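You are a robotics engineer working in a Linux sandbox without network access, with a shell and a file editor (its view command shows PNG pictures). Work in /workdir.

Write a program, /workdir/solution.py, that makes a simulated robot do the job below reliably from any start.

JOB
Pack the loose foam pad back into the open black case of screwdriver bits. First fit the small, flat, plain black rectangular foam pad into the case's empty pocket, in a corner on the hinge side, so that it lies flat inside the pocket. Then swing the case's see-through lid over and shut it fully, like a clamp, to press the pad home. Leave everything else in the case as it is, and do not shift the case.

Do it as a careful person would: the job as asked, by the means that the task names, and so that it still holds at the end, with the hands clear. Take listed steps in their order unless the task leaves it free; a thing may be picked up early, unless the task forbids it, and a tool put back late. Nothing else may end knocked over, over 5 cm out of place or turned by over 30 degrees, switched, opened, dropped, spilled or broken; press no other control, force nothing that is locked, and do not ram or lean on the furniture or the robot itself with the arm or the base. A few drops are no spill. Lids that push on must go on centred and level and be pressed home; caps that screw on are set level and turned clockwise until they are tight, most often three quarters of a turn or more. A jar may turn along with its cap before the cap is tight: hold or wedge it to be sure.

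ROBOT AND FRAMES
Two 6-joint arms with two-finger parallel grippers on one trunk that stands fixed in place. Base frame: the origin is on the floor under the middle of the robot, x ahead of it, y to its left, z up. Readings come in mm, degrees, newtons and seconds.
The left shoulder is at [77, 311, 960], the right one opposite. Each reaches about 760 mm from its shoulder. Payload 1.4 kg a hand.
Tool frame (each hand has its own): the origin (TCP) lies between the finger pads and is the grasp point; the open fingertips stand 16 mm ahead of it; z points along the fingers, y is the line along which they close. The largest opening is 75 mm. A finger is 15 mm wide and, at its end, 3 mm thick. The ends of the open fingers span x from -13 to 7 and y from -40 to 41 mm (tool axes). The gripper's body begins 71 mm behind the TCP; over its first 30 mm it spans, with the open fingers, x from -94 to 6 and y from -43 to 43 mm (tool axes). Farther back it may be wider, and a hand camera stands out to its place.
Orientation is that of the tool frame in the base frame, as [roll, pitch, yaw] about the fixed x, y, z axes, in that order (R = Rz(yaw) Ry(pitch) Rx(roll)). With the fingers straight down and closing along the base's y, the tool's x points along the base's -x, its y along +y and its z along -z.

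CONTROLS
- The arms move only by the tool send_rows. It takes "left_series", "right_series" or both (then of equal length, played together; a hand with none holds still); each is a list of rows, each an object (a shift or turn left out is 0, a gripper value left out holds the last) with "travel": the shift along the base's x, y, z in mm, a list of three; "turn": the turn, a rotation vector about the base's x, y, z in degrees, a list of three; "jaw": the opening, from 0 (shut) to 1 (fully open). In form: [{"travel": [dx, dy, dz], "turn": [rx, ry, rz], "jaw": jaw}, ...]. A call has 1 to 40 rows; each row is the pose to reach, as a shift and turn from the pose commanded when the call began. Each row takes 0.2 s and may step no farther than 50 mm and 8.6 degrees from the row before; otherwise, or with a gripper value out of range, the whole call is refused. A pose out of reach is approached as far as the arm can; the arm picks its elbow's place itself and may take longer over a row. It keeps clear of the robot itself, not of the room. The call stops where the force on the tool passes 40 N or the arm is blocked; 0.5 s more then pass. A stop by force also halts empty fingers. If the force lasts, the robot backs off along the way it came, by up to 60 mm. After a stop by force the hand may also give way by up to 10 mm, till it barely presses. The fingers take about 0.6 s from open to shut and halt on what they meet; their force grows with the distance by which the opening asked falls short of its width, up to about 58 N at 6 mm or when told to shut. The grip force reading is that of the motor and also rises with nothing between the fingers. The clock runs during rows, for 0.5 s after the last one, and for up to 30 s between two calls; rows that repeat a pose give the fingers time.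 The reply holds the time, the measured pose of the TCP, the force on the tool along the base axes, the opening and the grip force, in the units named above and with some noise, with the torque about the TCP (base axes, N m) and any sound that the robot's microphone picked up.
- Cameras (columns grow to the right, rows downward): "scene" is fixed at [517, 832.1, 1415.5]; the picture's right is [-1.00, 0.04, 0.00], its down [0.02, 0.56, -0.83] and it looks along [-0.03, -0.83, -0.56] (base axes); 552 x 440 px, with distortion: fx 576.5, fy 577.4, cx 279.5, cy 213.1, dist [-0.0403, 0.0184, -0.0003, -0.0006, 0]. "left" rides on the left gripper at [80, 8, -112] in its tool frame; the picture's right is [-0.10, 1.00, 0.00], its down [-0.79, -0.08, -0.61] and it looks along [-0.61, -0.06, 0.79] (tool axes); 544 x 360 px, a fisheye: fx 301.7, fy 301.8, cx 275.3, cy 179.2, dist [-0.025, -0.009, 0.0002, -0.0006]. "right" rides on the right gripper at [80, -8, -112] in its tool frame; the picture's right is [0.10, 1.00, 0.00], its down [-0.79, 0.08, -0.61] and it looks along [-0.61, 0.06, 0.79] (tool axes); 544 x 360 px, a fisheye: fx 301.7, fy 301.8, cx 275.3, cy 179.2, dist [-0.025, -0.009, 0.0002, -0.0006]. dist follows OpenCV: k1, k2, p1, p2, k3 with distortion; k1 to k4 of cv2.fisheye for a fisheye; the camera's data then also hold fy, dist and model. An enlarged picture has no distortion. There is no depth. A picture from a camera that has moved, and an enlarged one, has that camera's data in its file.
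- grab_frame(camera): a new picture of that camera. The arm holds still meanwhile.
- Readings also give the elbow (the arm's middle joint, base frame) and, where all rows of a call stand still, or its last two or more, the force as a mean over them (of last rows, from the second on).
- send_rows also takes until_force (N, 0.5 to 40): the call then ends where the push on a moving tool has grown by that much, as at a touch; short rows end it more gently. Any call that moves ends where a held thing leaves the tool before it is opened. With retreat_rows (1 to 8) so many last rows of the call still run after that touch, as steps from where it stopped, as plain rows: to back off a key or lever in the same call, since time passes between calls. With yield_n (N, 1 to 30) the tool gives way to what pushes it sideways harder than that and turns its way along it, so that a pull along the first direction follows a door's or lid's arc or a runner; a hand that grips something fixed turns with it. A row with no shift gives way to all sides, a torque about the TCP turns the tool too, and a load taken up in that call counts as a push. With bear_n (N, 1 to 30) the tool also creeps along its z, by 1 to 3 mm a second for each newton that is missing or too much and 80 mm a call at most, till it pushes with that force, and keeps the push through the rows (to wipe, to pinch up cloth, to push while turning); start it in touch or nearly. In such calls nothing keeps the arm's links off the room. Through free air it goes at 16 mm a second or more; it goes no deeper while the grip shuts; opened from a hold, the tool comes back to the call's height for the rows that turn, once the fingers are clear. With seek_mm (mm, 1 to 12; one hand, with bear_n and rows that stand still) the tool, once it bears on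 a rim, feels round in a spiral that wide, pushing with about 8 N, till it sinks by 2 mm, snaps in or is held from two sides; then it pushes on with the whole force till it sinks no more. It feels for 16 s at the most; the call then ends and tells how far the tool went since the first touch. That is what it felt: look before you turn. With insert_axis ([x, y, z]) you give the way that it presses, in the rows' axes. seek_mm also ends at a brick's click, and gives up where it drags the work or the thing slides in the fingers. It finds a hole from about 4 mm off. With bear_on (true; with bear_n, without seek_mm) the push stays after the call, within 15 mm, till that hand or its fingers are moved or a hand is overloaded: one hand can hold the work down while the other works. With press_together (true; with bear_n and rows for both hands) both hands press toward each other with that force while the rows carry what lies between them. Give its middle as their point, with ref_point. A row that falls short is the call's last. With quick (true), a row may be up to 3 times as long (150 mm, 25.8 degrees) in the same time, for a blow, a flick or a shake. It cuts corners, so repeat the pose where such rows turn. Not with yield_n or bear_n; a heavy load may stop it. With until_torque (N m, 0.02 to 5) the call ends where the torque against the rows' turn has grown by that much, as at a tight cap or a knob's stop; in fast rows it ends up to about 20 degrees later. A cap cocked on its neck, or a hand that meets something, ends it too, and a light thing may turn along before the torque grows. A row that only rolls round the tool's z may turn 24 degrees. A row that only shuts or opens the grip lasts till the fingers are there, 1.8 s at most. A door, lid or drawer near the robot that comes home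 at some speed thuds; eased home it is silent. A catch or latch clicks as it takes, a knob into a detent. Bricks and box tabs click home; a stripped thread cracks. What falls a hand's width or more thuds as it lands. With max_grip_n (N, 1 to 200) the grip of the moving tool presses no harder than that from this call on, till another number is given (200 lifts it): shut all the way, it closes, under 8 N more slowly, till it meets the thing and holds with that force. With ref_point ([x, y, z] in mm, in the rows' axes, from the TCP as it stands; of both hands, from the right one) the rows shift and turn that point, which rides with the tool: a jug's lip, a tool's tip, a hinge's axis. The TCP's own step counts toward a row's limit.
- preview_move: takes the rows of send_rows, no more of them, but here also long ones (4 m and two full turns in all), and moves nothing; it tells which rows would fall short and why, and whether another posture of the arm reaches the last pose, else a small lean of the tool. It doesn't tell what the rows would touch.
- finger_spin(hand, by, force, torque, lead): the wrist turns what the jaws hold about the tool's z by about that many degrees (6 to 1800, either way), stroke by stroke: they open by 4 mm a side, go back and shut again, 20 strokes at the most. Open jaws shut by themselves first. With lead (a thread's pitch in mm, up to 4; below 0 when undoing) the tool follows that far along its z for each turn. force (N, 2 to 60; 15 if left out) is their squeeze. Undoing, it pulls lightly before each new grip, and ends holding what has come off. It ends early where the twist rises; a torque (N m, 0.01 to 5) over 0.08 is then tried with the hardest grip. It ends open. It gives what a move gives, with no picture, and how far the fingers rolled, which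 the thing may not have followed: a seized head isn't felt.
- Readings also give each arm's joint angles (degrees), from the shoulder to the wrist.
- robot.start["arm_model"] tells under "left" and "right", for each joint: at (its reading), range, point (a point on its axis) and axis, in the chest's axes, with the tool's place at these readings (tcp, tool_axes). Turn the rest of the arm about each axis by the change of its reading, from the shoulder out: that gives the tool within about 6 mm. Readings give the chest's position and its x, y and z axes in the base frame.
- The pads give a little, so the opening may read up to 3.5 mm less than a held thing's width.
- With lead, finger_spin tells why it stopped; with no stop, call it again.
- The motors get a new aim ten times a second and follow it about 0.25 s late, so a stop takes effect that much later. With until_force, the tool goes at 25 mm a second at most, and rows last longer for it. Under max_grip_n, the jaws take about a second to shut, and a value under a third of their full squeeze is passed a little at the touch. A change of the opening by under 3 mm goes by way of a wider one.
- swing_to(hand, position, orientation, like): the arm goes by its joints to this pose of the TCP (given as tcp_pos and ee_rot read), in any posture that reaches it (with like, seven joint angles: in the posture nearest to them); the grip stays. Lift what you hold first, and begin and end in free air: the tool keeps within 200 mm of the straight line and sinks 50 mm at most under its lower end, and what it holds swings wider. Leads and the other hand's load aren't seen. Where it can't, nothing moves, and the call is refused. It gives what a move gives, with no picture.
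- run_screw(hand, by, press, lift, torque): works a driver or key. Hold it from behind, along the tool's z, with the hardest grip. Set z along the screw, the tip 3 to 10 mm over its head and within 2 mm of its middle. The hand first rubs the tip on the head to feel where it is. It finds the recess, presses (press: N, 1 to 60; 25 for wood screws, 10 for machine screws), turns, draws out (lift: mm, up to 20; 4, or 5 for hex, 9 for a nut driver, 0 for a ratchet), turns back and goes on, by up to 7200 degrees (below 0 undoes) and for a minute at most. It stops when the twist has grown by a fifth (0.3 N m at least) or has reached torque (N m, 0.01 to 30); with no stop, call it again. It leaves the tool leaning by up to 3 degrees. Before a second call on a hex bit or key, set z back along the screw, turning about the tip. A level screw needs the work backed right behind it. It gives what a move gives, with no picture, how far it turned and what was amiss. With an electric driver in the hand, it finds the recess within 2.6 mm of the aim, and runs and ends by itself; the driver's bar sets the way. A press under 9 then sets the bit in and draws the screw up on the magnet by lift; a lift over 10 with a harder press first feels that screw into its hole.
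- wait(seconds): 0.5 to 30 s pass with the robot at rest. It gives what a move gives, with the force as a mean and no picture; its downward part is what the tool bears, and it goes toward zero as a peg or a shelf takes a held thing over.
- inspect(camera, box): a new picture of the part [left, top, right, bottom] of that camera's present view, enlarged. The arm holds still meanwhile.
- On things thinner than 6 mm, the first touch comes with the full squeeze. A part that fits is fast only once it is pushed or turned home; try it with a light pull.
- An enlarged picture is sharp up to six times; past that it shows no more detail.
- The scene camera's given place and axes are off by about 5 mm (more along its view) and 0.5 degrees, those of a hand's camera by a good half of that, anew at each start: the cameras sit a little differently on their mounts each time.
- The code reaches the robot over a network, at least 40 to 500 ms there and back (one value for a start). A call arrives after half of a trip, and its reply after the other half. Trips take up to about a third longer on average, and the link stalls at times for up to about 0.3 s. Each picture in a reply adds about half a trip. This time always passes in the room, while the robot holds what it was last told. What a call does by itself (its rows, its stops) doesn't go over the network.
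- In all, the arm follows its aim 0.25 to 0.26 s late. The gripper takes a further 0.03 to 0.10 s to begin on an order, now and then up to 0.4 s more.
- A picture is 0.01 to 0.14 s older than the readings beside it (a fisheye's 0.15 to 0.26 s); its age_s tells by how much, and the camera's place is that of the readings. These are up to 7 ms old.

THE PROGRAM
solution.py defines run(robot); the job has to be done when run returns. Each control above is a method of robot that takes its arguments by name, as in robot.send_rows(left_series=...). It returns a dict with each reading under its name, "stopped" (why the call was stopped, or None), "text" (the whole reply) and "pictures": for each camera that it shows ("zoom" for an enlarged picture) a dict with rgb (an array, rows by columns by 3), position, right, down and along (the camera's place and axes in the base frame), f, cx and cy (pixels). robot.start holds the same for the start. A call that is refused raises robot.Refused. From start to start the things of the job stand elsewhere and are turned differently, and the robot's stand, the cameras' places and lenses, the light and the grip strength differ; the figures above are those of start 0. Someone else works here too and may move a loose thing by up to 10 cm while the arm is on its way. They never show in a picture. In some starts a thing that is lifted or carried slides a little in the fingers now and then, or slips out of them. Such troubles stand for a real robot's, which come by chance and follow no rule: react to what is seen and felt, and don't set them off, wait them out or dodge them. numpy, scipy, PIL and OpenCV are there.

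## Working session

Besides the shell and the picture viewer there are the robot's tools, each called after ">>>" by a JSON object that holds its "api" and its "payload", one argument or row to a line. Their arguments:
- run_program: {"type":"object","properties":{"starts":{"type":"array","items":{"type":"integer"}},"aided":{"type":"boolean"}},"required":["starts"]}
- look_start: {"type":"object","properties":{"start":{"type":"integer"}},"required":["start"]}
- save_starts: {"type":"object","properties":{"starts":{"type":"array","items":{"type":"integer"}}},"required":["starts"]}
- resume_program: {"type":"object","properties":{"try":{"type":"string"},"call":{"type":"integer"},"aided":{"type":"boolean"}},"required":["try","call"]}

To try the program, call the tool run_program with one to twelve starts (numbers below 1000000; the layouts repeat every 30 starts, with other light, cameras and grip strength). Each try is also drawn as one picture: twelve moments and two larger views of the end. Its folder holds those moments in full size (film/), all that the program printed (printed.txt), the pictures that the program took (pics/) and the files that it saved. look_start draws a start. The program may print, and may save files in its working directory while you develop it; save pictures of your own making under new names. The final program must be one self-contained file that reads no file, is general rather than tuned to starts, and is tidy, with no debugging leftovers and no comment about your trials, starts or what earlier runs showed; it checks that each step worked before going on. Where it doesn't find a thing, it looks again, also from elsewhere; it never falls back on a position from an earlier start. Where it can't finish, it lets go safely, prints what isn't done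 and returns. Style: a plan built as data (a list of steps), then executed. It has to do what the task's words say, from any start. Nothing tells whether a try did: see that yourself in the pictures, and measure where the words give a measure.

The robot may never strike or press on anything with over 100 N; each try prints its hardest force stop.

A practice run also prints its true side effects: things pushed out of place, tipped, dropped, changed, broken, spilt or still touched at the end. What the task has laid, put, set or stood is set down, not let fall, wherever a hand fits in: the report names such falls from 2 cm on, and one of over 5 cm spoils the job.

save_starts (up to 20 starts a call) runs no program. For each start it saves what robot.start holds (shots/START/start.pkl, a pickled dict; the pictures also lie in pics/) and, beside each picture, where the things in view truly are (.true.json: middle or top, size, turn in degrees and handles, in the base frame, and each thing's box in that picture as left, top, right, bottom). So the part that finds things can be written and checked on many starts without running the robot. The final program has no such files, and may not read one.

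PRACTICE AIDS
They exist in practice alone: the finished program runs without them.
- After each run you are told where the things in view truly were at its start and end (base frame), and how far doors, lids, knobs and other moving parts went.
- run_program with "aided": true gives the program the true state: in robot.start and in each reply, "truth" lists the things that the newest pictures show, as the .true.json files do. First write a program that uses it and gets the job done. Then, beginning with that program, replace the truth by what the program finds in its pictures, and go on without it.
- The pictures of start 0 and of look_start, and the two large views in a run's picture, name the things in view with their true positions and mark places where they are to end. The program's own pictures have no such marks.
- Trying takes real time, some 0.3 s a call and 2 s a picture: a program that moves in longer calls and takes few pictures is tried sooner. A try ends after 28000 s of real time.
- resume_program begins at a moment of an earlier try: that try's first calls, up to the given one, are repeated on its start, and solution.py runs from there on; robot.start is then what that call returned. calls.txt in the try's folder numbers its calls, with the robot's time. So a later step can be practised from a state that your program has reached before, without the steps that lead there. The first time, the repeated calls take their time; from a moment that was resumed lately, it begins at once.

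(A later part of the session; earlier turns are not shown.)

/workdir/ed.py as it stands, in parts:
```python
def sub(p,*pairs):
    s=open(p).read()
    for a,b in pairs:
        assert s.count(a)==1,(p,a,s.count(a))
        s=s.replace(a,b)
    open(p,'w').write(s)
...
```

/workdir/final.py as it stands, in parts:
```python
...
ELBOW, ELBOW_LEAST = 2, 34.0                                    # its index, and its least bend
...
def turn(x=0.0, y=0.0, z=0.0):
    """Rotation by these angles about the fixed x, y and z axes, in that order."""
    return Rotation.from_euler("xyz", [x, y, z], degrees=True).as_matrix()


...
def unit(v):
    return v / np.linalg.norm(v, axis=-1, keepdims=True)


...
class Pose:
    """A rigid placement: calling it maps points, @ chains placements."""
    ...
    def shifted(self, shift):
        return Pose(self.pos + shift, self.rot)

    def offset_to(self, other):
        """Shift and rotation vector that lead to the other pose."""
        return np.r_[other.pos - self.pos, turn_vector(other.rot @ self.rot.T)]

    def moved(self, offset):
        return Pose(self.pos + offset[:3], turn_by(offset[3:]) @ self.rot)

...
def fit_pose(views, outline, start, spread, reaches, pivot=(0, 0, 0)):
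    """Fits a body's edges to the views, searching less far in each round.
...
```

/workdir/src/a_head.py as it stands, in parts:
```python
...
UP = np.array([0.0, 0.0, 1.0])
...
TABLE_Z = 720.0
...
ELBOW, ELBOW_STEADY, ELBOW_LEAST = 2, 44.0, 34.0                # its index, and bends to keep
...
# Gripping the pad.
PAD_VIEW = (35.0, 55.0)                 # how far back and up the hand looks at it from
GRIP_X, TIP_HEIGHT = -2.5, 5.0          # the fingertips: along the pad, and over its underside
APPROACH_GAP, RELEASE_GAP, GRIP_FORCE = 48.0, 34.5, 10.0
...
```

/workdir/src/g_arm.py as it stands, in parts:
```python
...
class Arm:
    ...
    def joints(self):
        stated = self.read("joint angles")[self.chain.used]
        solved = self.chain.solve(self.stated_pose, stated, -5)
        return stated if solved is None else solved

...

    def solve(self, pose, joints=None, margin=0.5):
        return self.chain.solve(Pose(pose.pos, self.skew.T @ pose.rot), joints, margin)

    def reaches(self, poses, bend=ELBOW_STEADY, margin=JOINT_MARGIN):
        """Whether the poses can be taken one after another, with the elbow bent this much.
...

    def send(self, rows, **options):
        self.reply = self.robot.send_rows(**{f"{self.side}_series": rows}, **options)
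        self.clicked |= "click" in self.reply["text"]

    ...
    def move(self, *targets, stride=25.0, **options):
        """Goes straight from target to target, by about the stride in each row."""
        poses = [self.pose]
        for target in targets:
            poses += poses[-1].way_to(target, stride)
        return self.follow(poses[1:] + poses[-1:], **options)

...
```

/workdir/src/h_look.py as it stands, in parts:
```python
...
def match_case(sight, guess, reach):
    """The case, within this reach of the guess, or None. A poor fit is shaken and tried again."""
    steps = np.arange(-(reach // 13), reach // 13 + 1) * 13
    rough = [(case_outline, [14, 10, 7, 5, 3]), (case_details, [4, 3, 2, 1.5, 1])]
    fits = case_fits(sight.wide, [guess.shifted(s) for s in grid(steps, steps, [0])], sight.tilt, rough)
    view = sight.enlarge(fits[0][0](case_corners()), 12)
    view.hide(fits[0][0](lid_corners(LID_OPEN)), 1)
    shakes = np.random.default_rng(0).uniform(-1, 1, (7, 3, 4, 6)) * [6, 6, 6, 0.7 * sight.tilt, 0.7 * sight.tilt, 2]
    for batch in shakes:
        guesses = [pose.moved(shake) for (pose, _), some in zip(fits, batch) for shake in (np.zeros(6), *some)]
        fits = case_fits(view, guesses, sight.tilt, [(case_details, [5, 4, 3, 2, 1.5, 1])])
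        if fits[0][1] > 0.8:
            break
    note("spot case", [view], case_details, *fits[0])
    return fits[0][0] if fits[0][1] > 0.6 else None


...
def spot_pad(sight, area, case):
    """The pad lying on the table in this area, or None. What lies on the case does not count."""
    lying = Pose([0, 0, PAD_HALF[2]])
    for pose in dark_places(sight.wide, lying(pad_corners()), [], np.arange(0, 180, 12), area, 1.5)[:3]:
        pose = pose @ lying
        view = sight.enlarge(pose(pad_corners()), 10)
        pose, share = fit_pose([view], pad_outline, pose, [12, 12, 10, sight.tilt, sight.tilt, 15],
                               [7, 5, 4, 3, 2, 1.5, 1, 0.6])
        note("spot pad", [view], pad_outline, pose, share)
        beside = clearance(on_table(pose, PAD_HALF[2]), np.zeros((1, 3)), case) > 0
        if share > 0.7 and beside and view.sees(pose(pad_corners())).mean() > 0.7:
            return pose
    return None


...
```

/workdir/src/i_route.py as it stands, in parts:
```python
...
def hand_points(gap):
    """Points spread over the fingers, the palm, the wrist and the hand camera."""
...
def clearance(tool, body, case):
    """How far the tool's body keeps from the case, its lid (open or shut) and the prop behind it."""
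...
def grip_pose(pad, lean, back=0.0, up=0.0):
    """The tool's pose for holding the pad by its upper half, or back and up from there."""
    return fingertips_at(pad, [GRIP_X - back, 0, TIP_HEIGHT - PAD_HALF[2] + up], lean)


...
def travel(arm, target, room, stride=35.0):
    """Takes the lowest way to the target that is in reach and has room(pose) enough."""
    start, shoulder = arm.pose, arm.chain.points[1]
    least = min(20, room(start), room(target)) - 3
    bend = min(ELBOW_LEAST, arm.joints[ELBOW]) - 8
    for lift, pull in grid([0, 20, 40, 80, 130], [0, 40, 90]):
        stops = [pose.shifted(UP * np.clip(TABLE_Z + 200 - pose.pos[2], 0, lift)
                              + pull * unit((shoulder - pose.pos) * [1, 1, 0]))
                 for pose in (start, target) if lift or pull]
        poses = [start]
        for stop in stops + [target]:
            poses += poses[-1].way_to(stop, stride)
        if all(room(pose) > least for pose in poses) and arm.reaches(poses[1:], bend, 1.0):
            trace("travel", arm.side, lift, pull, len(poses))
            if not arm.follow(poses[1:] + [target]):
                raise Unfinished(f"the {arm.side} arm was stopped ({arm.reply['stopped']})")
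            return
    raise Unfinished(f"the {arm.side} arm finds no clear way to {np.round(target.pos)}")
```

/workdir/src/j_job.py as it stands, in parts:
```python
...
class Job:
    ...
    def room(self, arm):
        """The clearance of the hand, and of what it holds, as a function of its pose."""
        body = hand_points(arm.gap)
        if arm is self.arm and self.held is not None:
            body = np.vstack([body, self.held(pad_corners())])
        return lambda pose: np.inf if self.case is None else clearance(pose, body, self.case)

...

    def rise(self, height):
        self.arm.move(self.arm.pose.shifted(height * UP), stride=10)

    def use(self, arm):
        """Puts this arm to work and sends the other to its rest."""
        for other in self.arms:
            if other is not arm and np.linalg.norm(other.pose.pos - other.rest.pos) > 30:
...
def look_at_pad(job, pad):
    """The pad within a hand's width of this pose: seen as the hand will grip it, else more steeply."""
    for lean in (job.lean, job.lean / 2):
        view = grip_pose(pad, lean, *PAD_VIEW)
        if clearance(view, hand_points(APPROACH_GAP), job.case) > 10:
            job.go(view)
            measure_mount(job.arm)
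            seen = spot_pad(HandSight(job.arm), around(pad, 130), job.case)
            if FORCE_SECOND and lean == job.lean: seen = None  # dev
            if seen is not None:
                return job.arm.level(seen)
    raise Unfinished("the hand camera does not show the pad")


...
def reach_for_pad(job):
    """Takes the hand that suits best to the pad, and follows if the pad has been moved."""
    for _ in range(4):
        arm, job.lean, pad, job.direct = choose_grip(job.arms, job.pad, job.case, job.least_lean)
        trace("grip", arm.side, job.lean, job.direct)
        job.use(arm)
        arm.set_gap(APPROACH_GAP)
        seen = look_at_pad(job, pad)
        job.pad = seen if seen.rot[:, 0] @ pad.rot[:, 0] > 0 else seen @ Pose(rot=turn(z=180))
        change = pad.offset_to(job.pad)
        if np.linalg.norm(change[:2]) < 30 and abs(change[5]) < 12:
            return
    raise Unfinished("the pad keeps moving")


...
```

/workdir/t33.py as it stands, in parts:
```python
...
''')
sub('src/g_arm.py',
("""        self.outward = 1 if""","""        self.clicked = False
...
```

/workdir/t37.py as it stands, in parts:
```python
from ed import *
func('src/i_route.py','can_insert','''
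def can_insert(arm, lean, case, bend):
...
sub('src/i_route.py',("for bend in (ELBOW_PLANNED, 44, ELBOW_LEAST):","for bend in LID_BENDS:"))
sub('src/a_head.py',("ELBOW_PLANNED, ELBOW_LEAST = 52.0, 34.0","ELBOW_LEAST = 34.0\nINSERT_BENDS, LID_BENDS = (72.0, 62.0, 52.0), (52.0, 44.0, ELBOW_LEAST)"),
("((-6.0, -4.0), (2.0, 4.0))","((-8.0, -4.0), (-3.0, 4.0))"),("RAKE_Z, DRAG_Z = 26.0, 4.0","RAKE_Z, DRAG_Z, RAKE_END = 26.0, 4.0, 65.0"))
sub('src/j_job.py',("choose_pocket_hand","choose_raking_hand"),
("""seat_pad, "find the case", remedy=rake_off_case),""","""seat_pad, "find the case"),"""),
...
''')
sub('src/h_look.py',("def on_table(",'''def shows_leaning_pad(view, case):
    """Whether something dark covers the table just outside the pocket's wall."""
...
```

```bash
cd /workdir && cat t13.py t45.py | head -60; python - <<'E'
from ed import sub,func
sub('src/h_look.py',('''        pose, share = fit_pose([view], pad_outline, pose, [12, 12, 10, sight.tilt, sight.tilt, 15],
                               [7, 5, 4, 3, 2, 1.5, 1, 0.6])
''','''        fits = [fit_pose([view], pad_outline, guess, [12, 12, 10, sight.tilt, sight.tilt, 15],
                         [7, 5, 4, 3, 2, 1.5, 1, 0.6]) for guess in (pose, pose @ Pose(rot=turn(z=90)))]
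        pose, share = max(fits, key=lambda fit: fit[1])
'''))
sub('src/g_arm.py',('''    def solve(self, pose, joints=None, margin=0.5):
        return self.chain.solve(Pose(pose.pos, self.skew.T''','''    def inward(self, pose):
        """The level direction from this pose toward the shoulder."""
        return unit((self.chain.points[1] - pose.pos) * [1, 1, 0])

    def solve(self, pose, joints=None, margin=0.5):
        return self.chain.solve(Pose(pose.pos, self.skew.T'''))
sub('src/i_route.py',('''    start, shoulder = arm.pose, arm.chain.points[1]
''','''    start = arm.pose
'''),('''        stops = [pose.shifted(UP * np.clip(TABLE_Z + 200 - pose.pos[2], 0, lift)
                              + pull * unit((shoulder - pose.pos) * [1, 1, 0]))
''','''        stops = [pose.shifted(UP * np.clip(TABLE_Z + 200 - pose.pos[2], 0, lift) + pull * arm.inward(pose))
'''))
sub('src/j_job.py',('''    def rise(self, height):
        self.arm.move(self.arm.pose.shifted(height * UP), stride=10)
''','''    def rise(self, height):
        """Lifts the hand; an arm near its full stretch draws it in as well."""
        arm = self.arm
        ends = [arm.pose.shifted(height * (UP + slope * arm.inward(arm.pose))) for slope in (0, 0.2, 0.5)]
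        arm.move(next((end for end in ends if arm.reaches([end], ELBOW_LEAST - 8, 1.0)), ends[-1]), stride=10)
'''),('''        change = pad.offset_to(job.pad)
        if np.linalg.norm(change[:2]) < 30 and abs(change[5]) < 12:
            return
''','''        change = pad.offset_to(job.pad)
        steady = not job.direct or arm.reaches([grip_pose(job.pad, job.lean)], ELBOW_LEAST, 1.0)
        if steady and np.linalg.norm(change[:2]) < 30 and abs(change[5]) < 12:
            return
'''),('''    """The pad within a hand's width of this pose: seen as the hand will grip it, else more steeply."""
    for lean in (job.lean, job.lean / 2):
        view = grip_pose(pad, lean, *PAD_VIEW)
        if clearance(view, hand_points(APPROACH_GAP), job.case) > 10:
''','''    """The pad within a hand's width of this pose: seen as the hand will grip it, else from elsewhere."""
    for lean, offset in ((job.lean, PAD_VIEW), (job.lean / 2, PAD_VIEW), (job.lean / 2, FAR_PAD_VIEW)):
        view = grip_pose(pad, lean, *offset)
        if job.room(job.arm)(view) > 10 and job.arm.reaches([view], ELBOW_LEAST - 8, 1.0):
'''))
sub('src/a_head.py',('''PAD_VIEW = (35.0, 55.0)                 # how far back and up the hand looks at it from
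''','''PAD_VIEW, FAR_PAD_VIEW = (35.0, 55.0), (75.0, 85.0)     # how far back and up the hand looks from
'''))
E
grep -n "ELBOW_LEAST" src/*.py
```

```text
from lib import *
import time
for s in range(30):
    st=pickle.load(open(f'shots/{s}/start.pkl','rb'));T={t['name']:t for t in json.load(open(f'shots/{s}/pics/000_scene.true.json'))['things']}
    class R: start=st
    arms=[Arm(R,'right'),Arm(R,'left')]
    case=Pose(np.array(T['bit case pocket']['top'])-[0,0,3]);pad=Pose(T['foam pad']['centre'],turn(z=T['foam pad']['yaw']+90))
    t=time.time()
    try:
        a,lean,p,d=choose_grip(arms,pad,case,0);x=''
        if not d:
            b,l2,p2,d2=choose_grip(arms,pad_at(case,*RELAY_PLACE),case,0);x=(b.side,l2,d2)
        print(s,case.pos[:2],pad.pos[:2],a.side,lean,round(p.heading),d,x,[(a.side,l) for a,l in [choose_lid_hand(arms,case)]])
    except Unfinished as e: print(s,e)
from lib import *
rng=np.random.default_rng(int(sys.argv[1]));n=bad=0
for s in range(int(sys.argv[1]),30,2):
    st=pickle.load(open(f'shots/{s}/start.pkl','rb'));T={t['name']:t for t in json.load(open(f'shots/{s}/pics/000_scene.true.json'))['things']}
    class R: start=st
    arms=[Arm(R,'right'),Arm(R,'left')]
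    case=Pose(np.array(T['bit case pocket']['top'])-[0,0,3]);p0=np.array(T['foam pad']['centre'])
    for k in range(40):
        a=rng.uniform(0,6.28);p=p0+rng.uniform(40,100)*np.array([np.cos(a),np.sin(a),0])
        pad=Pose(p,turn(z=T['foam pad']['yaw']+90+rng.uniform(-30,30)));rel=p-case.pos
        C=case.inverse()(pad(pad_corners()))[:,:2];gap=np.linalg.norm(C-np.clip(C,[-70,-140],[25,20]),axis=1).min()
        if rel[0]>22 or gap<10: continue
        n+=1
        try: choose_grip(arms,pad,case,0)
        except Unfinished: bad+=1;print(s,case.pos[:2],'rel',np.round(rel[:2]),'hd',round(pad.heading),'gap',round(gap))
print(n,bad)
src/a_head.py:46:ELBOW, ELBOW_STEADY, ELBOW_LEAST = 2, 44.0, 34.0                # its index, and bends to keep
src/a_head.py:76:LID_LEANS, LID_BENDS = (8, 12, 16, 20, 24, 27, 30), (52.0, ELBOW_STEADY, ELBOW_LEAST)
src/i_route.py:56:    return able or [choice for choice in choices if can_insert(*choice, case, ELBOW_LEAST)]
src/i_route.py:67:    for hands, bend in ((pocket_hands, ELBOW_STEADY), (relay_hands, ELBOW_STEADY), (relay_hands, ELBOW_LEAST - 6)):
src/i_route.py:119:    bend = min(ELBOW_LEAST, arm.joints[ELBOW]) - 8
src/j_job.py:29:        arm.move(next((end for end in ends if arm.reaches([end], ELBOW_LEAST - 8, 1.0)), ends[-1]), stride=10)
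src/j_job.py:87:        if job.room(job.arm)(view) > 10 and job.arm.reaches([view], ELBOW_LEAST - 8, 1.0):
src/j_job.py:227:        steady = not job.direct or arm.reaches([grip_pose(job.pad, job.lean)], ELBOW_LEAST, 1.0)
src/j_job.py:274:        if not can_insert(job.arm, job.lean, job.case, ELBOW_LEAST):
```

```bash
cd /workdir && python - <<'E'
from ed import sub,func
sub('src/g_arm.py',('''    def send(self, rows, **options):''','''    def can_pass(self, poses):
        """Whether the poses can be gone through, if need be with the arm nearly stretched."""
        return self.reaches(poses, min(ELBOW_LEAST, self.joints[ELBOW]) - 8, 1.0)

    def send(self, rows, **options):'''))
sub('src/i_route.py',('''    bend = min(ELBOW_LEAST, arm.joints[ELBOW]) - 8
''',''),('arm.reaches(poses[1:], bend, 1.0)','arm.can_pass(poses[1:])'),
('''    for hands, bend in ((pocket_hands, ELBOW_STEADY), (relay_hands, ELBOW_STEADY), (relay_hands, ELBOW_LEAST - 6)):
        direct = hands is pocket_hands
        for arm, lean in hands(arms, case):
''','''    for direct, bend in ((True, ELBOW_STEADY), (False, ELBOW_STEADY), (False, ELBOW_LEAST - 6)):
        for arm, lean in (pocket_hands if direct else relay_hands)(arms, case):
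'''))
sub('src/j_job.py',('arm.reaches([end], ELBOW_LEAST - 8, 1.0)','arm.can_pass([end])'),('job.arm.reaches([view], ELBOW_LEAST - 8, 1.0)','job.arm.can_pass([view])'))
sub('src/h_look.py',('''    shakes = np.random.default_rng(0).uniform(-1, 1, (7, 3, 4, 6)) * [6, 6, 6, 0.7 * sight.tilt, 0.7 * sight.tilt, 2]
    for batch in shakes:
        guesses = [pose.moved(shake) for (pose, _), some in zip(fits, batch) for shake in (np.zeros(6), *some)]
''','''    widest = [6, 6, 6, 0.7 * sight.tilt, 0.7 * sight.tilt, 2]
    for batch in np.random.default_rng(0).uniform(-1, 1, (7, 3, 4, 6)) * widest:
        guesses = [pose.moved(shake) for (pose, _), shakes in zip(fits, batch)
                   for shake in (np.zeros(6), *shakes)]
'''))
E
python t13.py | head -31; python build.py; python unused.py; awk 'length>110{print FILENAME":"FNR": "length}' final.py; echo '[[-3,50,0],[-5,44,0],[-3,50,0],[-5,44,0],[0,46,0],[-2,56,0]]' > drops.json; rm -f locks/*
```

```text
0 [592. -40.] [560. 192.] left 20 -44 False ('right', 38, True) [('right', 30)]
1 [542. -40.] [486.  39.] right 35 63 True  [('right', 20)]
2 [542. -40.] [555. 242.] left 35 -43 True  [('right', 20)]
3 [492. -90.] [485. 139.] right 35 19 True  [('right', 8)]
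4 [592. -40.] [510. 196.] left 20 -58 False ('right', 38, True) [('right', 30)]
5 [542. -90.] [521.  -6.] right 29 -33 True  [('right', 16)]
6 [542.  10.] [514. 245.] left 38 -70 True  [('right', 24)]
7 [492. -40.] [471. 242.] left 35 -37 True  [('right', 8)]
8 [542. -90.] [457.  83.] right 38 -24 True  [('right', 16)]
9 [542. -90.] [468. 124.] right 35 4 True  [('right', 16)]
10 [542.  10.] [553. 239.] left 32 -96 True  [('right', 24)]
11 [542. -40.] [459. 183.] right 38 70 True  [('right', 20)]
12 [542. -90.] [490. 101.] right 38 -6 True  [('right', 16)]
13 [592.  10.] [589. 187.] left 38 41 True  [('right', 30)]
14 [492. -40.] [394. 152.] right 23 63 True  [('right', 8)]
15 [542.  10.] [552. 183.] left 38 10 True  [('right', 24)]
16 [592. -90.] [557.  39.] left 26 -17 False ('right', 38, True) [('right', 27)]
17 [492. -40.] [417. 112.] left 35 -56 True  [('right', 8)]
18 [542.  10.] [494. 279.] left 38 60 True  [('right', 24)]
19 [492.  10.] [478. 260.] left 26 -10 True  [('right', 12)]
20 [542. -90.] [544. 147.] left 20 44 False ('right', 26, True) [('right', 16)]
21 [592. -90.] [471. -49.] right 38 66 True  [('right', 27)]
22 [542. -90.] [423.  47.] right 26 -43 True  [('right', 16)]
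23 [492. -90.] [444. 140.] left 35 -14 True  [('right', 8)]
24 [492. -90.] [392.  86.] right 20 37 True  [('right', 8)]
25 [492. -40.] [462. 135.] left 35 1 True  [('right', 8)]
26 [492. -90.] [500. 116.] right 38 83 True  [('right', 8)]
27 [542. -40.] [505. 161.] left 35 -28 True  [('right', 20)]
28 [492.  10.] [329. 181.] left 26 45 True  [('right', 12)]
29 [542. -40.] [395.  52.] right 35 18 True  [('right', 20)]
1402 lines; longest 108
unused top ['run']
UNDEFINED Arm {'stride'}
```

>>> {"api": "run_program", "payload": {
  "starts": [2,11,4,21,25,1],
  "aided": true
}}

```text
start 2: the program ran to its end; ended at 460 s after 298 calls; force stops 0; side effects: none; picture: runs/044_start2/film.png
truly, at the start (base frame, mm): foam pad middle [555.0, 242.0, 724.0], turned 47.0 degrees; bit case pocket top [542.0, -40.0, 723.0], turned -90.0 degrees; bit case lid middle [607.0, -100.0, 778.0], turned to 123.8 degrees (shut 0.0, open 180.0); square bit middle [483.0, -155.0, 737.0], turned -90.0 degrees; square bit middle [483.0, -147.0, 737.0], turned -90.0 degrees; flat bit middle [483.0, -163.0, 737.0], turned -90.0 degrees; square bit middle [483.0, -139.0, 737.0], turned -90.0 degrees; flat bit middle [483.0, -171.0, 737.0], turned -90.0 degrees; hex bit middle [483.0, -131.0, 737.0], turned -90.0 degrees; hex bit middle [483.0, -123.0, 737.0], turned -90.0 degrees; hex bit middle [483.0, -115.0, 737.0], turned -90.0 degrees; star bit middle [483.0, -107.0, 737.0], turned -90.0 degrees; star bit middle [483.0, -99.0, 737.0], turned -90.0 degrees; square bit middle [495.0, -155.0, 737.0], turned -90.0 degrees; square bit middle [495.0, -147.0, 737.0], turned -90.0 degrees; flat bit middle [495.0, -163.0, 737.0], turned -90.0 degrees
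truly, at the end (base frame, mm): foam pad middle [541.0, -41.0, 727.0], turned 90.0 degrees; bit case pocket top [542.0, -41.0, 723.0], turned -90.0 degrees; bit case lid middle [518.0, -101.0, 753.0], turned to -0.0 degrees (shut 0.0, open 180.0); blue brush middle [370.0, 563.0, 723.0], turned -82.0 degrees; plastic spudger middle [410.0, 560.0, 722.0], turned -94.0 degrees; alcohol pad middle [490.0, 550.0, 734.0], turned -90.0 degrees; flat bit middle [483.0, -171.0, 737.0], turned -90.0 degrees; flat bit middle [483.0, -163.0, 737.0], turned -90.0 degrees; flat bit middle [495.0, -171.0, 737.0], turned -90.0 degrees; square bit middle [483.0, -155.0, 737.0], turned -90.0 degrees; flat bit middle [495.0, -163.0, 737.0], turned -90.0 degrees; flat bit middle [507.0, -171.0, 737.0], turned -90.0 degrees; square bit middle [483.0, -147.0, 737.0], turned -90.0 degrees; square bit middle [495.0, -155.0, 737.0], turned -90.0 degrees; flat bit middle [507.0, -163.0, 737.0], turned -90.0 degrees; flat bit middle [519.0, -171.0, 737.0], turned -90.0 degrees
truly, parts that move: bit case lid turns from 0 (shut) to 180 (open) degrees: 123.8 at the start, -0 to 123.8 on the way, -0 at the end
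drop at [-5, 44, 0]
dropped (array([-7., 45.,  4.]), 90.0, 0)
lower the pad into the pocket: dropped on purpose
bring the pad to the case: the pad has slipped out
find room to grip the pad: neither hand can grip the pad where it lies
feel that the pad lies flat: the pad is not in the pocket
find room to grip the pad: neither hand can grip the pad where it lies
feel that the pad lies flat: the pad is not in the pocket
find room to grip the pad: neither hand can grip the pad where it lies
feel that the pad lies flat: the pad is not in the pocket

start 11: the program ran to its end; ended at 325 s after 273 calls; force stops 0; side effects: none; picture: runs/044_start11/film.png
truly, at the start (base frame, mm): foam pad middle [459.0, 183.0, 724.0], turned -20.0 degrees; bit case pocket top [542.0, -40.0, 723.0], turned -90.0 degrees; bit case lid middle [607.0, -100.0, 778.0], turned to 123.8 degrees (shut 0.0, open 180.0); small opening pick middle [490.0, -39.0, 733.0], turned -90.0 degrees; blue brush middle [370.0, 563.0, 723.0], turned -82.0 degrees; bit magnetiser middle [497.0, -40.0, 727.0], turned -90.0 degrees; bit case middle [521.0, -110.0, 731.0], turned -90.0 degrees; plastic spudger middle [410.0, 560.0, 722.0], turned -94.0 degrees; alcohol pad middle [490.0, 550.0, 734.0], turned -90.0 degrees; power adapter middle [625.0, -100.0, 749.0], turned 0.0 degrees; microfibre cloth middle [424.0, 748.0, 721.0]
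truly, at the end (base frame, mm): foam pad middle [543.0, -40.0, 727.0], turned -91.0 degrees; bit case pocket top [543.0, -39.0, 723.0], turned -90.0 degrees; bit case lid middle [519.0, -99.0, 753.0], turned to -0.0 degrees (shut 0.0, open 180.0); blue brush middle [370.0, 563.0, 723.0], turned -82.0 degrees; plastic spudger middle [410.0, 560.0, 722.0], turned -94.0 degrees; alcohol pad middle [490.0, 550.0, 734.0], turned -90.0 degrees; flat bit middle [483.0, -170.0, 737.0], turned -90.0 degrees; flat bit middle [483.0, -162.0, 737.0], turned -90.0 degrees; flat bit middle [495.0, -170.0, 737.0], turned -90.0 degrees; square bit middle [483.0, -154.0, 737.0], turned -90.0 degrees; flat bit middle [495.0, -162.0, 737.0], turned -90.0 degrees; flat bit middle [508.0, -170.0, 737.0], turned -90.0 degrees; square bit middle [483.0, -146.0, 737.0], turned -90.0 degrees; square bit middle [495.0, -154.0, 737.0], turned -90.0 degrees; flat bit middle [508.0, -162.0, 737.0], turned -90.0 degrees; flat bit middle [520.0, -170.0, 737.0], turned -90.0 degrees
truly, parts that move: bit case lid turns from 0 (shut) to 180 (open) degrees: 123.8 at the start, -0 to 123.8 on the way, -0 at the end
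drop at [0, 46, 0]
dropped (array([ 1., 46.,  4.]), -90.0, 0)
lower the pad into the pocket: dropped on purpose
bring the pad to the case: the pad has slipped out
find room to grip the pad: neither hand can grip the pad where it lies
feel that the pad lies flat: the pad is not in the pocket
lower the pad into the pocket: the hand was stopped on its way
bring the pad to the case: the pad has slipped out

start 4: the program ran to its end; ended at 427 s after 366 calls; force stops 0; side effects: none; picture: runs/044_start4/film.png
truly, at the start (base frame, mm): foam pad middle [510.0, 196.0, 724.0], turned -148.0 degrees; bit case pocket top [592.0, -40.0, 723.0], turned -90.0 degrees; bit case lid middle [657.0, -100.0, 778.0], turned to 123.8 degrees (shut 0.0, open 180.0); flat bit middle [533.0, -171.0, 737.0], turned -90.0 degrees; square bit middle [533.0, -139.0, 737.0], turned -90.0 degrees; flat bit middle [557.0, -163.0, 737.0], turned -90.0 degrees; blue brush middle [420.0, 563.0, 723.0], turned -82.0 degrees; square bit middle [582.0, -147.0, 737.0], turned -90.0 degrees; bit case middle [571.0, -110.0, 731.0], turned -90.0 degrees; flat bit middle [594.0, -163.0, 737.0], turned -90.0 degrees; small opening pick middle [540.0, -39.0, 733.0], turned -90.0 degrees; plastic spudger middle [460.0, 560.0, 722.0], turned -94.0 degrees; hex bit middle [594.0, -131.0, 737.0], turned -90.0 degrees; flat bit middle [606.0, -163.0, 737.0], turned -90.0 degrees; bit magnetiser middle [547.0, -40.0, 727.0], turned -90.0 degrees; square bit middle [606.0, -147.0, 737.0], turned -90.0 degrees
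truly, at the end (base frame, mm): foam pad middle [593.0, -40.0, 727.0], turned -91.0 degrees; bit case pocket top [593.0, -40.0, 723.0], turned -90.0 degrees; bit case lid middle [569.0, -100.0, 753.0], turned to -0.0 degrees (shut 0.0, open 180.0); blue brush middle [420.0, 563.0, 723.0], turned -82.0 degrees; plastic spudger middle [460.0, 560.0, 722.0], turned -94.0 degrees; alcohol pad middle [540.0, 550.0, 734.0], turned -90.0 degrees; flat bit middle [533.0, -170.0, 737.0], turned -90.0 degrees; flat bit middle [533.0, -162.0, 737.0], turned -90.0 degrees; flat bit middle [546.0, -170.0, 737.0], turned -90.0 degrees; square bit middle [533.0, -154.0, 737.0], turned -90.0 degrees; flat bit middle [546.0, -162.0, 737.0], turned -90.0 degrees; square bit middle [533.0, -146.0, 737.0], turned -90.0 degrees; flat bit middle [558.0, -170.0, 737.0], turned -90.0 degrees; square bit middle [546.0, -154.0, 737.0], turned -90.0 degrees; flat bit middle [558.0, -162.0, 737.0], turned -90.0 degrees; square bit middle [534.0, -138.0, 737.0], turned -90.0 degrees
truly, parts that move: bit case lid turns from 0 (shut) to 180 (open) degrees: 123.8 at the start, -0 to 124 on the way, -0 at the end
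drop at [-2, 56, 0]
bring the pad to the case: the pad needs another grip
grip the pad: the fingers do not take the pad at the right height
dropped (array([-1., 53.,  4.]), -90.0, 0)
lower the pad into the pocket: dropped on purpose
bring the pad to the case: the pad has slipped out
find room to grip the pad: neither hand can grip the pad where it lies
feel that the pad lies flat: the pad is not in the pocket
bring the pad to the case: the pad needs another grip

start 21: the program ran to its end; ended at 402 s after 242 calls; force stops 0; side effects: none; picture: runs/044_start21/film.png
truly, at the start (base frame, mm): foam pad middle [471.0, -49.0, 724.0], turned -24.0 degrees; bit case pocket top [592.0, -90.0, 723.0], turned -90.0 degrees; bit case lid middle [657.0, -150.0, 778.0], turned to 123.8 degrees (shut 0.0, open 180.0); small opening pick middle [540.0, -89.0, 733.0], turned -90.0 degrees; bit case middle [571.0, -160.0, 731.0], turned -90.0 degrees; bit magnetiser middle [547.0, -90.0, 727.0], turned -90.0 degrees; power adapter middle [675.0, -150.0, 749.0], turned 0.0 degrees
truly, at the end (base frame, mm): foam pad middle [592.0, -91.0, 727.0], turned -90.0 degrees; bit case pocket top [592.0, -90.0, 723.0], turned -90.0 degrees; bit case lid middle [569.0, -150.0, 753.0], turned to -0.0 degrees (shut 0.0, open 180.0); blue brush middle [420.0, 513.0, 723.0], turned -82.0 degrees; plastic spudger middle [460.0, 510.0, 722.0], turned -94.0 degrees; alcohol pad middle [540.0, 500.0, 734.0], turned -90.0 degrees; flat bit middle [533.0, -221.0, 737.0], turned -90.0 degrees; flat bit middle [533.0, -213.0, 737.0], turned -90.0 degrees; square bit middle [533.0, -205.0, 737.0], turned -90.0 degrees; flat bit middle [545.0, -221.0, 737.0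], turned -90.0 degrees; flat bit middle [545.0, -213.0, 737.0], turned -90.0 degrees; square bit middle [533.0, -197.0, 737.0], turned -90.0 degrees; square bit middle [545.0, -205.0, 737.0], turned -90.0 degrees; flat bit middle [557.0, -221.0, 737.0], turned -90.0 degrees; square bit middle [533.0, -189.0, 737.0], turned -90.0 degrees; square bit middle [545.0, -197.0, 737.0], turned -90.0 degrees
truly, parts that move: bit case lid turns from 0 (shut) to 180 (open) degrees: 123.8 at the start, -0 to 123.9 on the way, -0 at the end
drop at [-5, 44, 0]
dropped (array([-5., 43.,  4.]), -90.0, 0)
lower the pad into the pocket: dropped on purpose
bring the pad to the case: the pad has slipped out
find room to grip the pad: neither hand can grip the pad where it lies
feel that the pad lies flat: the pad is not in the pocket
find room to grip the pad: neither hand can grip the pad where it lies
feel that the pad lies flat: the pad is not in the pocket

start 25: the program ran to its end; ended at 496 s after 341 calls; force stops 0; side effects: none; picture: runs/044_start25/film.png
truly, at the start (base frame, mm): foam pad middle [462.0, 135.0, 724.0], turned 91.0 degrees; bit case pocket top [492.0, -40.0, 723.0], turned -90.0 degrees; bit case lid middle [557.0, -100.0, 778.0], turned to 123.8 degrees (shut 0.0, open 180.0); square bit middle [433.0, -155.0, 737.0], turned -90.0 degrees; flat bit middle [433.0, -163.0, 737.0], turned -90.0 degrees; square bit middle [433.0, -139.0, 737.0], turned -90.0 degrees; flat bit middle [433.0, -171.0, 737.0], turned -90.0 degrees; square bit middle [445.0, -155.0, 737.0], turned -90.0 degrees; square bit middle [445.0, -147.0, 737.0], turned -90.0 degrees; flat bit middle [445.0, -163.0, 737.0], turned -90.0 degrees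; flat bit middle [445.0, -171.0, 737.0], turned -90.0 degrees; hex bit middle [445.0, -131.0, 737.0], turned -90.0 degrees; hex bit middle [445.0, -123.0, 737.0], turned -90.0 degrees; cross bit middle [433.0, -83.0, 737.0], turned -90.0 degrees; star bit middle [445.0, -99.0, 737.0], turned -90.0 degrees; square bit middle [457.0, -155.0, 737.0], turned -90.0 degrees
truly, at the end (base frame, mm): foam pad middle [491.0, -39.0, 727.0], turned 90.0 degrees; bit case pocket top [492.0, -40.0, 723.0], turned -90.0 degrees; bit case lid middle [468.0, -100.0, 753.0], turned to -0.0 degrees (shut 0.0, open 180.0); blue brush middle [320.0, 563.0, 723.0], turned -82.0 degrees; plastic spudger middle [360.0, 560.0, 722.0], turned -94.0 degrees; alcohol pad middle [440.0, 550.0, 734.0], turned -90.0 degrees; flat bit middle [433.0, -171.0, 737.0], turned -90.0 degrees; flat bit middle [445.0, -171.0, 737.0], turned -90.0 degrees; flat bit middle [433.0, -163.0, 737.0], turned -90.0 degrees; flat bit middle [445.0, -163.0, 737.0], turned -90.0 degrees; flat bit middle [457.0, -171.0, 737.0], turned -90.0 degrees; square bit middle [433.0, -155.0, 737.0], turned -90.0 degrees; flat bit middle [457.0, -163.0, 737.0], turned -90.0 degrees; square bit middle [445.0, -155.0, 737.0], turned -90.0 degrees; flat bit middle [470.0, -171.0, 737.0], turned -90.0 degrees; square bit middle [433.0, -147.0, 737.0], turned -90.0 degrees
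truly, parts that move: bit case lid turns from 0 (shut) to 180 (open) degrees: 123.8 at the start, -0 to 124.1 on the way, -0 at the end
drop at [-3, 50, 0]
dropped (array([-4., 50.,  4.]), 89.0, 0)
lower the pad into the pocket: dropped on purpose
bring the pad to the case: the pad has slipped out
find room to grip the pad: neither hand can grip the pad where it lies
feel that the pad lies flat: the pad is not in the pocket
feel that the pad lies flat: the pad lies askew in the pocket
find the pad: no camera shows the pad

start 1: the program ran to its end; ended at 407 s after 255 calls; force stops 0; side effects: none; picture: runs/044_start1/film.png
truly, at the start (base frame, mm): foam pad middle [486.0, 39.0, 724.0], turned 153.0 degrees; bit case pocket top [542.0, -40.0, 723.0], turned -90.0 degrees; bit case lid middle [607.0, -100.0, 778.0], turned to 123.8 degrees (shut 0.0, open 180.0); blue brush middle [370.0, 563.0, 723.0], turned -82.0 degrees; plastic spudger middle [410.0, 560.0, 722.0], turned -94.0 degrees; alcohol pad middle [490.0, 550.0, 734.0], turned -90.0 degrees; microfibre cloth middle [424.0, 748.0, 721.0]; small opening pick middle [490.0, -39.0, 733.0], turned -90.0 degrees; bit magnetiser middle [497.0, -40.0, 727.0], turned -90.0 degrees; bit case middle [521.0, -110.0, 731.0], turned -90.0 degrees; power adapter middle [625.0, -100.0, 749.0], turned 0.0 degrees
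truly, at the end (base frame, mm): foam pad middle [539.0, 48.0, 724.0], turned 163.0 degrees; bit case pocket top [542.0, -40.0, 723.0], turned -90.0 degrees; bit case lid middle [606.0, -100.0, 778.0], turned to 123.8 degrees (shut 0.0, open 180.0); blue brush middle [370.0, 563.0, 723.0], turned -82.0 degrees; plastic spudger middle [410.0, 560.0, 722.0], turned -94.0 degrees; alcohol pad middle [490.0, 550.0, 734.0], turned -90.0 degrees; bit case middle [521.0, -110.0, 731.0], turned -90.0 degrees
truly, parts that move: bit case lid turns from 0 (shut) to 180 (open) degrees: 123.8 at the start, 123.8 to 123.8 on the way, 123.8 at the end
drop at [-3, 50, 0]
grip the pad: the pad is not where it should be
find room to grip the pad: neither hand can grip the pad where it lies
feel that the pad lies flat: the pad is not in the pocket
find room to grip the pad: neither hand can grip the pad where it lies
feel that the pad lies flat: the pad is not in the pocket
reach for the pad: neither hand can grip the pad where it lies
reach for the pad: neither hand can grip the pad where it lies
reach for the pad: neither hand can grip the pad where it lies
reach for the pad: neither hand can grip the pad where it lies
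reach for the pad: neither hand can grip the pad where it lies
reach for the pad: neither hand can grip the pad where it lies
reach for the pad: neither hand can grip the pad where it lies
reach for the pad: neither hand can grip the pad where it lies
reach for the pad: neither hand can grip the pad where it lies
reach for the pad: neither hand can grip the pad where it lies
reach for the pad: neither hand can grip the pad where it lies
reach for the pad: neither hand can grip the pad where it lies
Not done: reach for the pad; grip the pad; bring the pad to the case; lower the pad into the pocket; let go of the pad; feel that the pad lies flat; look at the case afresh; swing the lid over; shut the lid fully
```

```bash
cd /workdir && grep -v "lead off\|settle\|true pad\|fingers pos\|label\|travel" runs/044_start1/log.txt | head -100 | cut -c1-170
```

```text
drop at [-3, 50, 0]
    == check the hand cameras check_cameras
    == find the case find_case
  spot case pos [538.04 -40.62 711.72] rot [-0.28 -0.15] hd -0.0 share 0.84
    == find the pad find_pad
  spot pad pos [484.55  37.07 721.3 ] rot [ 0.25 -0.  ] hd 62.9 share 0.99
    == find room to grip the pad check_room
    == reach for the pad reach_for_pad
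    grip right 32 True
  spot pad pos [483.21  24.68 708.38] rot [3.58 3.22] hd 63.1 share 1.00
    == grip the pad grip_pad
  track pad pos [489.17  27.03 710.91] rot [0.   0.08] hd 62.9 share 0.00
grip the pad: the pad is not where it should be
    == find the case find_case
  spot case pos [541.49 -42.52 719.29] rot [ 0.12 -0.86] hd -0.2 share 0.88
    == find the pad find_pad
  spot pad pos [532.29  11.41 721.91] rot [ 0.11 -0.  ] hd 62.3 share 1.00
    == find room to grip the pad check_room
find room to grip the pad: neither hand can grip the pad where it lies
    == find room to grip the pad drag_pad_clear
  spot case pos [540.55 -55.86 706.85] rot [-2.87  4.96] hd -1.9 share 0.87
    case [549.57 -50.56 707.76] skew [ 2.79 -5.02  1.57]
  track case pos [548.73 -51.76 707.39] rot [ 0.22 -0.47] hd 1.0 share 0.77
    rake from [-6.05 32.27  9.88]
  raked pos [547.75 -52.1  707.44] rot [0. 0.] hd -0.2 share 0.00
  >> lid raked (123.8, [569.0, -100.0, 742.0]) tip [-3.34 57.07 10.6 ] [-3.2 -3.7  3.5] None
    == feel that the pad lies flat feel_pad
  track case pos [546.5  -50.44 706.74] rot [-0.03  1.72] hd -0.0 share 0.86
  track case pos [546.88 -50.73 708.71] rot [ 0.2  -1.65] hd -0.4 share 0.89
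    seat tips at [-10.93  -5.48   5.86]
  track case pos [546.1  -49.81 707.9 ] rot [-0.01 -0.06] hd 0.0 share 0.90
    seat tips at [-8.02 -0.75  8.53]
feel that the pad lies flat: the pad is not in the pocket
    == feel that the pad lies flat clear_pocket
    == find the case find_case
  spot case pos [541.42 -42.51 719.27] rot [ 0.14 -0.88] hd -0.2 share 0.88
    == find the pad find_pad
  spot pad pos [534.69  14.95 721.69] rot [0.14 0.02] hd 62.8 share 1.00
    == find room to grip the pad check_room
find room to grip the pad: neither hand can grip the pad where it lies
    == find room to grip the pad drag_pad_clear
  spot case pos [540.73 -55.82 707.  ] rot [-2.87  4.89] hd -1.8 share 0.87
    case [549.31 -50.68 707.99] skew [ 2.78 -4.93  1.48]
  track case pos [547.51 -49.53 707.47] rot [ 0.12 -0.23] hd 1.1 share 0.78
    rake from [-6.47 30.13  4.09]
  raked pos [546.73 -49.77 707.5 ] rot [0. 0.] hd -0.2 share 0.00
  >> lid raked (123.8, [569.0, -100.0, 742.0]) tip [-6.17 63.74  3.09] [-4.7 -4.   0.5] None
    == feel that the pad lies flat feel_pad
  track case pos [546.71 -50.45 706.66] rot [0.04 1.57] hd -0.2 share 0.87
  track case pos [547.01 -50.37 708.87] rot [ 0.31 -1.64] hd -0.2 share 0.90
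    seat tips at [-10.95  -6.35   5.52]
  track case pos [545.26 -49.91 707.32] rot [-0.08 -0.32] hd 0.0 share 0.70
    seat tips at [-5.4   0.87  9.07]
feel that the pad lies flat: the pad is not in the pocket
    == feel that the pad lies flat clear_pocket
    == find the case find_case
  spot case pos [541.32 -42.52 719.24] rot [ 0.22 -0.75] hd -0.2 share 0.88
    == find the pad find_pad
  spot pad pos [537.53  46.71 720.94] rot [0.27 0.21] hd 73.3 share 0.99
    == find room to grip the pad check_room
    == reach for the pad reach_for_pad
    grip right 32 True
  spot pad pos [534.72  37.77 710.46] rot [4.52 2.06] hd 73.6 share 1.00
reach for the pad: neither hand can grip the pad where it lies
    == find the case find_case
  spot case pos [541.34 -42.53 719.29] rot [ 0.12 -0.87] hd -0.1 share 0.88
    == find the pad find_pad
  spot pad pos [537.52  46.71 720.94] rot [0.27 0.21] hd 73.3 share 0.99
    == find room to grip the pad check_room
    == reach for the pad reach_for_pad
    grip right 32 True
  spot pad pos [534.66  37.62 710.71] rot [4.51 2.05] hd 73.5 share 1.00
reach for the pad: neither hand can grip the pad where it lies
    == find the case find_case
  spot case pos [541.31 -42.51 719.2 ] rot [ 0.23 -0.75] hd -0.2 share 0.88
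    == find the pad find_pad
  spot pad pos [537.52  46.72 720.93] rot [0.26 0.21] hd 73.3 share 0.99
    == find room to grip the pad check_room
    == reach for the pad reach_for_pad
    grip right 32 True
  spot pad pos [534.62  37.87 710.67] rot [4.52 2.05] hd 73.6 share 1.00
reach for the pad: neither hand can grip the pad where it lies
    == find the case find_case
  spot case pos [541.32 -42.52 719.26] rot [ 0.14 -0.87] hd -0.1 share 0.88
    == find the pad find_pad
  spot pad pos [537.52  46.71 720.94] rot [0.27 0.21] hd 73.3 share 0.99
    == find room to grip the pad check_room
    == reach for the pad reach_for_pad
    grip right 32 True
  spot pad pos [534.87  37.75 710.44] rot [4.49 2.04] hd 73.6 share 1.00
reach for the pad: neither hand can grip the pad where it lies
    == find the case find_case
  spot case pos [541.33 -42.52 719.24] rot [ 0.22 -0.75] hd -0.2 share 0.88
    == find the pad find_pad
  spot pad pos [537.52  46.72 720.93] rot [0.26 0.21] hd 73.3 share 0.99
    == find room to grip the pad check_room
    == reach for the pad reach_for_pad
    grip right 32 True
  spot pad pos [534.71  37.75 710.59] rot [4.52 2.07] hd 73.6 share 1.00
reach for the pad: neither hand can grip the pad where it lies
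```

```bash
cd /workdir && grep -v "lead off\|settle\|fingers pos\|label\|travel" runs/044_start25/log.txt | sed -n '/== lower the pad into the pocket dropping/,$p' | tac | sed '/== grip the pad/q' | tac | head -90 | cut -c1-170
```

```text
    == grip the pad grip_pad
  track pad pos [438.6   50.95 730.38] rot [-0.06 -0.21] hd 0.3 share 1.00
  track pad pos [436.91  52.47 730.14] rot [ 0.07 -0.23] hd 0.5 share 1.00
  track pad pos [437.5   52.63 731.22] rot [-0.3   0.49] hd 0.4 share 1.00
    grip along -1.1 height 5.4 cant 0.0 gap 30.3 force 13.2
    == bring the pad to the case bring_pad
  track pad pos [447.68  29.87 764.44] rot [-1.24 -2.01] hd -0.3 share 1.00
    grip along -1.3 height 4.9 cant 1.9 gap 30.3 force 13.4
  spot case pos [490.75 -31.71 725.73] rot [-0.17  1.64] hd 0.3 share 0.79
    case [491.94 -31.84 726.85] skew [-0.34  0.87 -0.39]
    == lower the pad into the pocket dropping
    slide -1.11
  track case pos [493.54 -34.49 722.85] rot [-0.86  0.98] hd 0.2 share 0.77
  >> rel [-5.18 63.06 37.38] [ 0.63 -0.98 -0.34] true (array([-2. , 63. , 34.5]), 89.0, 3)
    slide -0.04
  track case pos [494.3  -34.11 723.42] rot [-0.03 -1.94] hd 1.0 share 0.91
  >> rel [ 1.22  0.62 31.73] [ 0.1   1.76 -1.15] true (array([ 2. ,  1. , 30.5]), 89.0, 4)
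    slide -0.02
  track case pos [491.12 -32.74 723.  ] rot [-0.07 -0.06] hd -0.0 share 0.91
  >> rel [ 2.69  0.4  27.97] [0.28 0.   0.01] true (array([ 3. ,  0. , 26.5]), 90.0, 3)
    miss 1.90
    slide -0.04
  track case pos [490.59 -31.8  723.38] rot [0.03 0.02] hd 0.0 share 0.91
  >> rel [ 2.02 -0.2  26.39] [ 0.16  0.08 -0.06] true (array([ 2. ,  0. , 25.5]), 90.0, 3)
    miss 1.68
    slide -0.05
  track case pos [490.75 -31.7  723.53] rot [-0.01 -0.09] hd -0.0 share 0.90
  >> rel [-0.28 -0.36 24.84] [-0.1   0.17 -0.14] true (array([ 0. ,  0. , 23.5]), 90.0, 3)
    miss 1.08
  track case pos [490.73 -32.48 723.24] rot [0.22 0.03] hd -0.1 share 0.92
  >> rel [-2.57 -1.97 20.4 ] [-0.77  0.94 -0.13] true (array([-2. , -2. , 19.5]), 90.0, 3)
    overhang 6.0 sunk 2.8
    == let go of the pad release_pad
    == feel that the pad lies flat feel_pad
  track case pos [490.57 -31.75 724.09] rot [-0.14 -0.06] hd -0.1 share 0.85
  >> true pad (array([-2. , -1. , 11.5]), 90.0, 28)
  track case pos [489.74 -31.74 723.09] rot [-0.06  0.13] hd -0.2 share 0.87
  >> true pad (array([-2. , -1. , 11.5]), 90.0, 28)
    seat tips at [-1.86 -0.74 23.22]
  track case pos [489.38 -32.07 722.91] rot [0.05 0.17] hd -0.1 share 0.88
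  >> true pad (array([-2. , -1. , 11.5]), 90.0, 28)
    seat tips at [ 8.43 10.09 18.04]
feel that the pad lies flat: the pad lies askew in the pocket
    == feel that the pad lies flat clear_pocket
  track case pos [490.36 -31.46 723.36] rot [ 0.05 -0.23] hd -0.0 share 0.78
  >> true pad (array([-2. , -1. , 11.5]), 90.0, 28)
  track case pos [490.46 -31.91 724.34] rot [-0.01  0.04] hd -0.2 share 0.81
  >> true pad (array([-2. , -1. , 11.5]), 90.0, 28)
    pinch at [-7.57  8.28 27.13]
    pinch gap 0.0
  track case pos [490.88 -32.81 723.67] rot [-0.01  0.  ] hd -0.2 share 0.80
  >> true pad (array([-2. , -1. , 11.5]), 90.0, 28)
  track case pos [491.35 -33.78 722.85] rot [-0.04  0.02] hd -0.2 share 0.83
  >> true pad (array([-2. , -1. , 11.5]), 90.0, 28)
    pinch at [-22.07   0.53  25.1 ]
    pinch gap 0.0
  track case pos [491.51 -33.63 723.84] rot [-0.03 -0.2 ] hd 0.0 share 0.86
  >> true pad (array([-1. ,  1. ,  2.5]), 90.0, 0)
  track case pos [490.98 -33.46 723.53] rot [-0.11  0.06] hd -0.0 share 0.85
  >> true pad (array([-1. ,  1. ,  2.5]), 90.0, 0)
    pinch at [ 7.95  0.44 24.24]
    pinch gap 0.0
    == find the case find_case
  spot case pos [497.02 -38.44 720.32] rot [ 0.2  -0.48] hd -0.0 share 0.78
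    == find the pad find_pad
  spot pad pos [ 580.2  -307.55  725.19] rot [0.   0.01] hd 92.1 share 0.45
  spot pad pos [579.53 -64.1  723.96] rot [-0.   -0.02] hd 90.0 share 0.29
  spot pad pos [250.09 -52.39 724.72] rot [ 0.25 -0.01] hd -177.0 share 0.50
  spot pad pos [ 580.2  -307.55  725.18] rot [0.   0.01] hd 92.1 share 0.45
  spot pad pos [579.53 -63.9  723.95] rot [0.   0.04] hd 90.0 share 0.28
  spot pad pos [250.09 -52.39 724.72] rot [ 0.25 -0.01] hd -177.0 share 0.50
  spot case pos [489.93 -27.23 722.68] rot [ 0.51 -1.57] hd 3.0 share 0.99
  spot pad pos [ 578.88 -320.65  724.03] rot [-0.02 -0.27] hd 92.5 share 0.36
  spot pad pos [498.4  -39.34 742.21] rot [-1.17 -1.85] hd -1.1 share 0.89
  spot case pos [495.2  -28.84 724.98] rot [-0.26 -1.92] hd 2.4 share 0.95
  spot pad pos [501.12 -39.77 738.23] rot [-0.12  5.6 ] hd 179.7 share 0.70
  spot pad pos [ 576.51 -212.56  722.89] rot [-0.02  1.23] hd 164.7 share 0.34
  spot pad pos [569.76   4.78 723.72] rot [ 5.52 -0.21] hd 7.3 share 0.43
  spot case pos [482.41 -60.16 723.35] rot [-1.23 -1.7 ] hd -4.3 share 0.91
  spot pad pos [572.14 -16.71 719.15] rot [ 0.64 -1.25] hd -89.8 share 0.43
  spot pad pos [560.85 187.46 723.71] rot [-0.03 -0.28] hd 92.1 share 0.26
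  spot pad pos [559.35 232.46 723.71] rot [-0.03 -0.27] hd 92.2 share 0.26
  spot case pos [491.5  -56.54 724.51] rot [-1.18 -1.71] hd -3.9 share 0.98
  spot pad pos [568.39  -6.05 722.15] rot [-0.24  0.82] hd 91.1 share 0.55
  spot pad pos [589.04 -15.18 719.76] rot [-0.01  0.21] hd 168.4 share 0.47
  spot pad pos [532.15 -49.46 709.69] rot [-3.28  3.01] hd 91.5 share 0.49
find the pad: no camera shows the pad
    == find the pad clear_rim
  spot case pos [493.22 -30.29 724.32] rot [0.03 0.16] hd 0.6 share 0.77
    case [492.8  -30.8  724.49] skew [-0.03 -0.16 -0.56]
```

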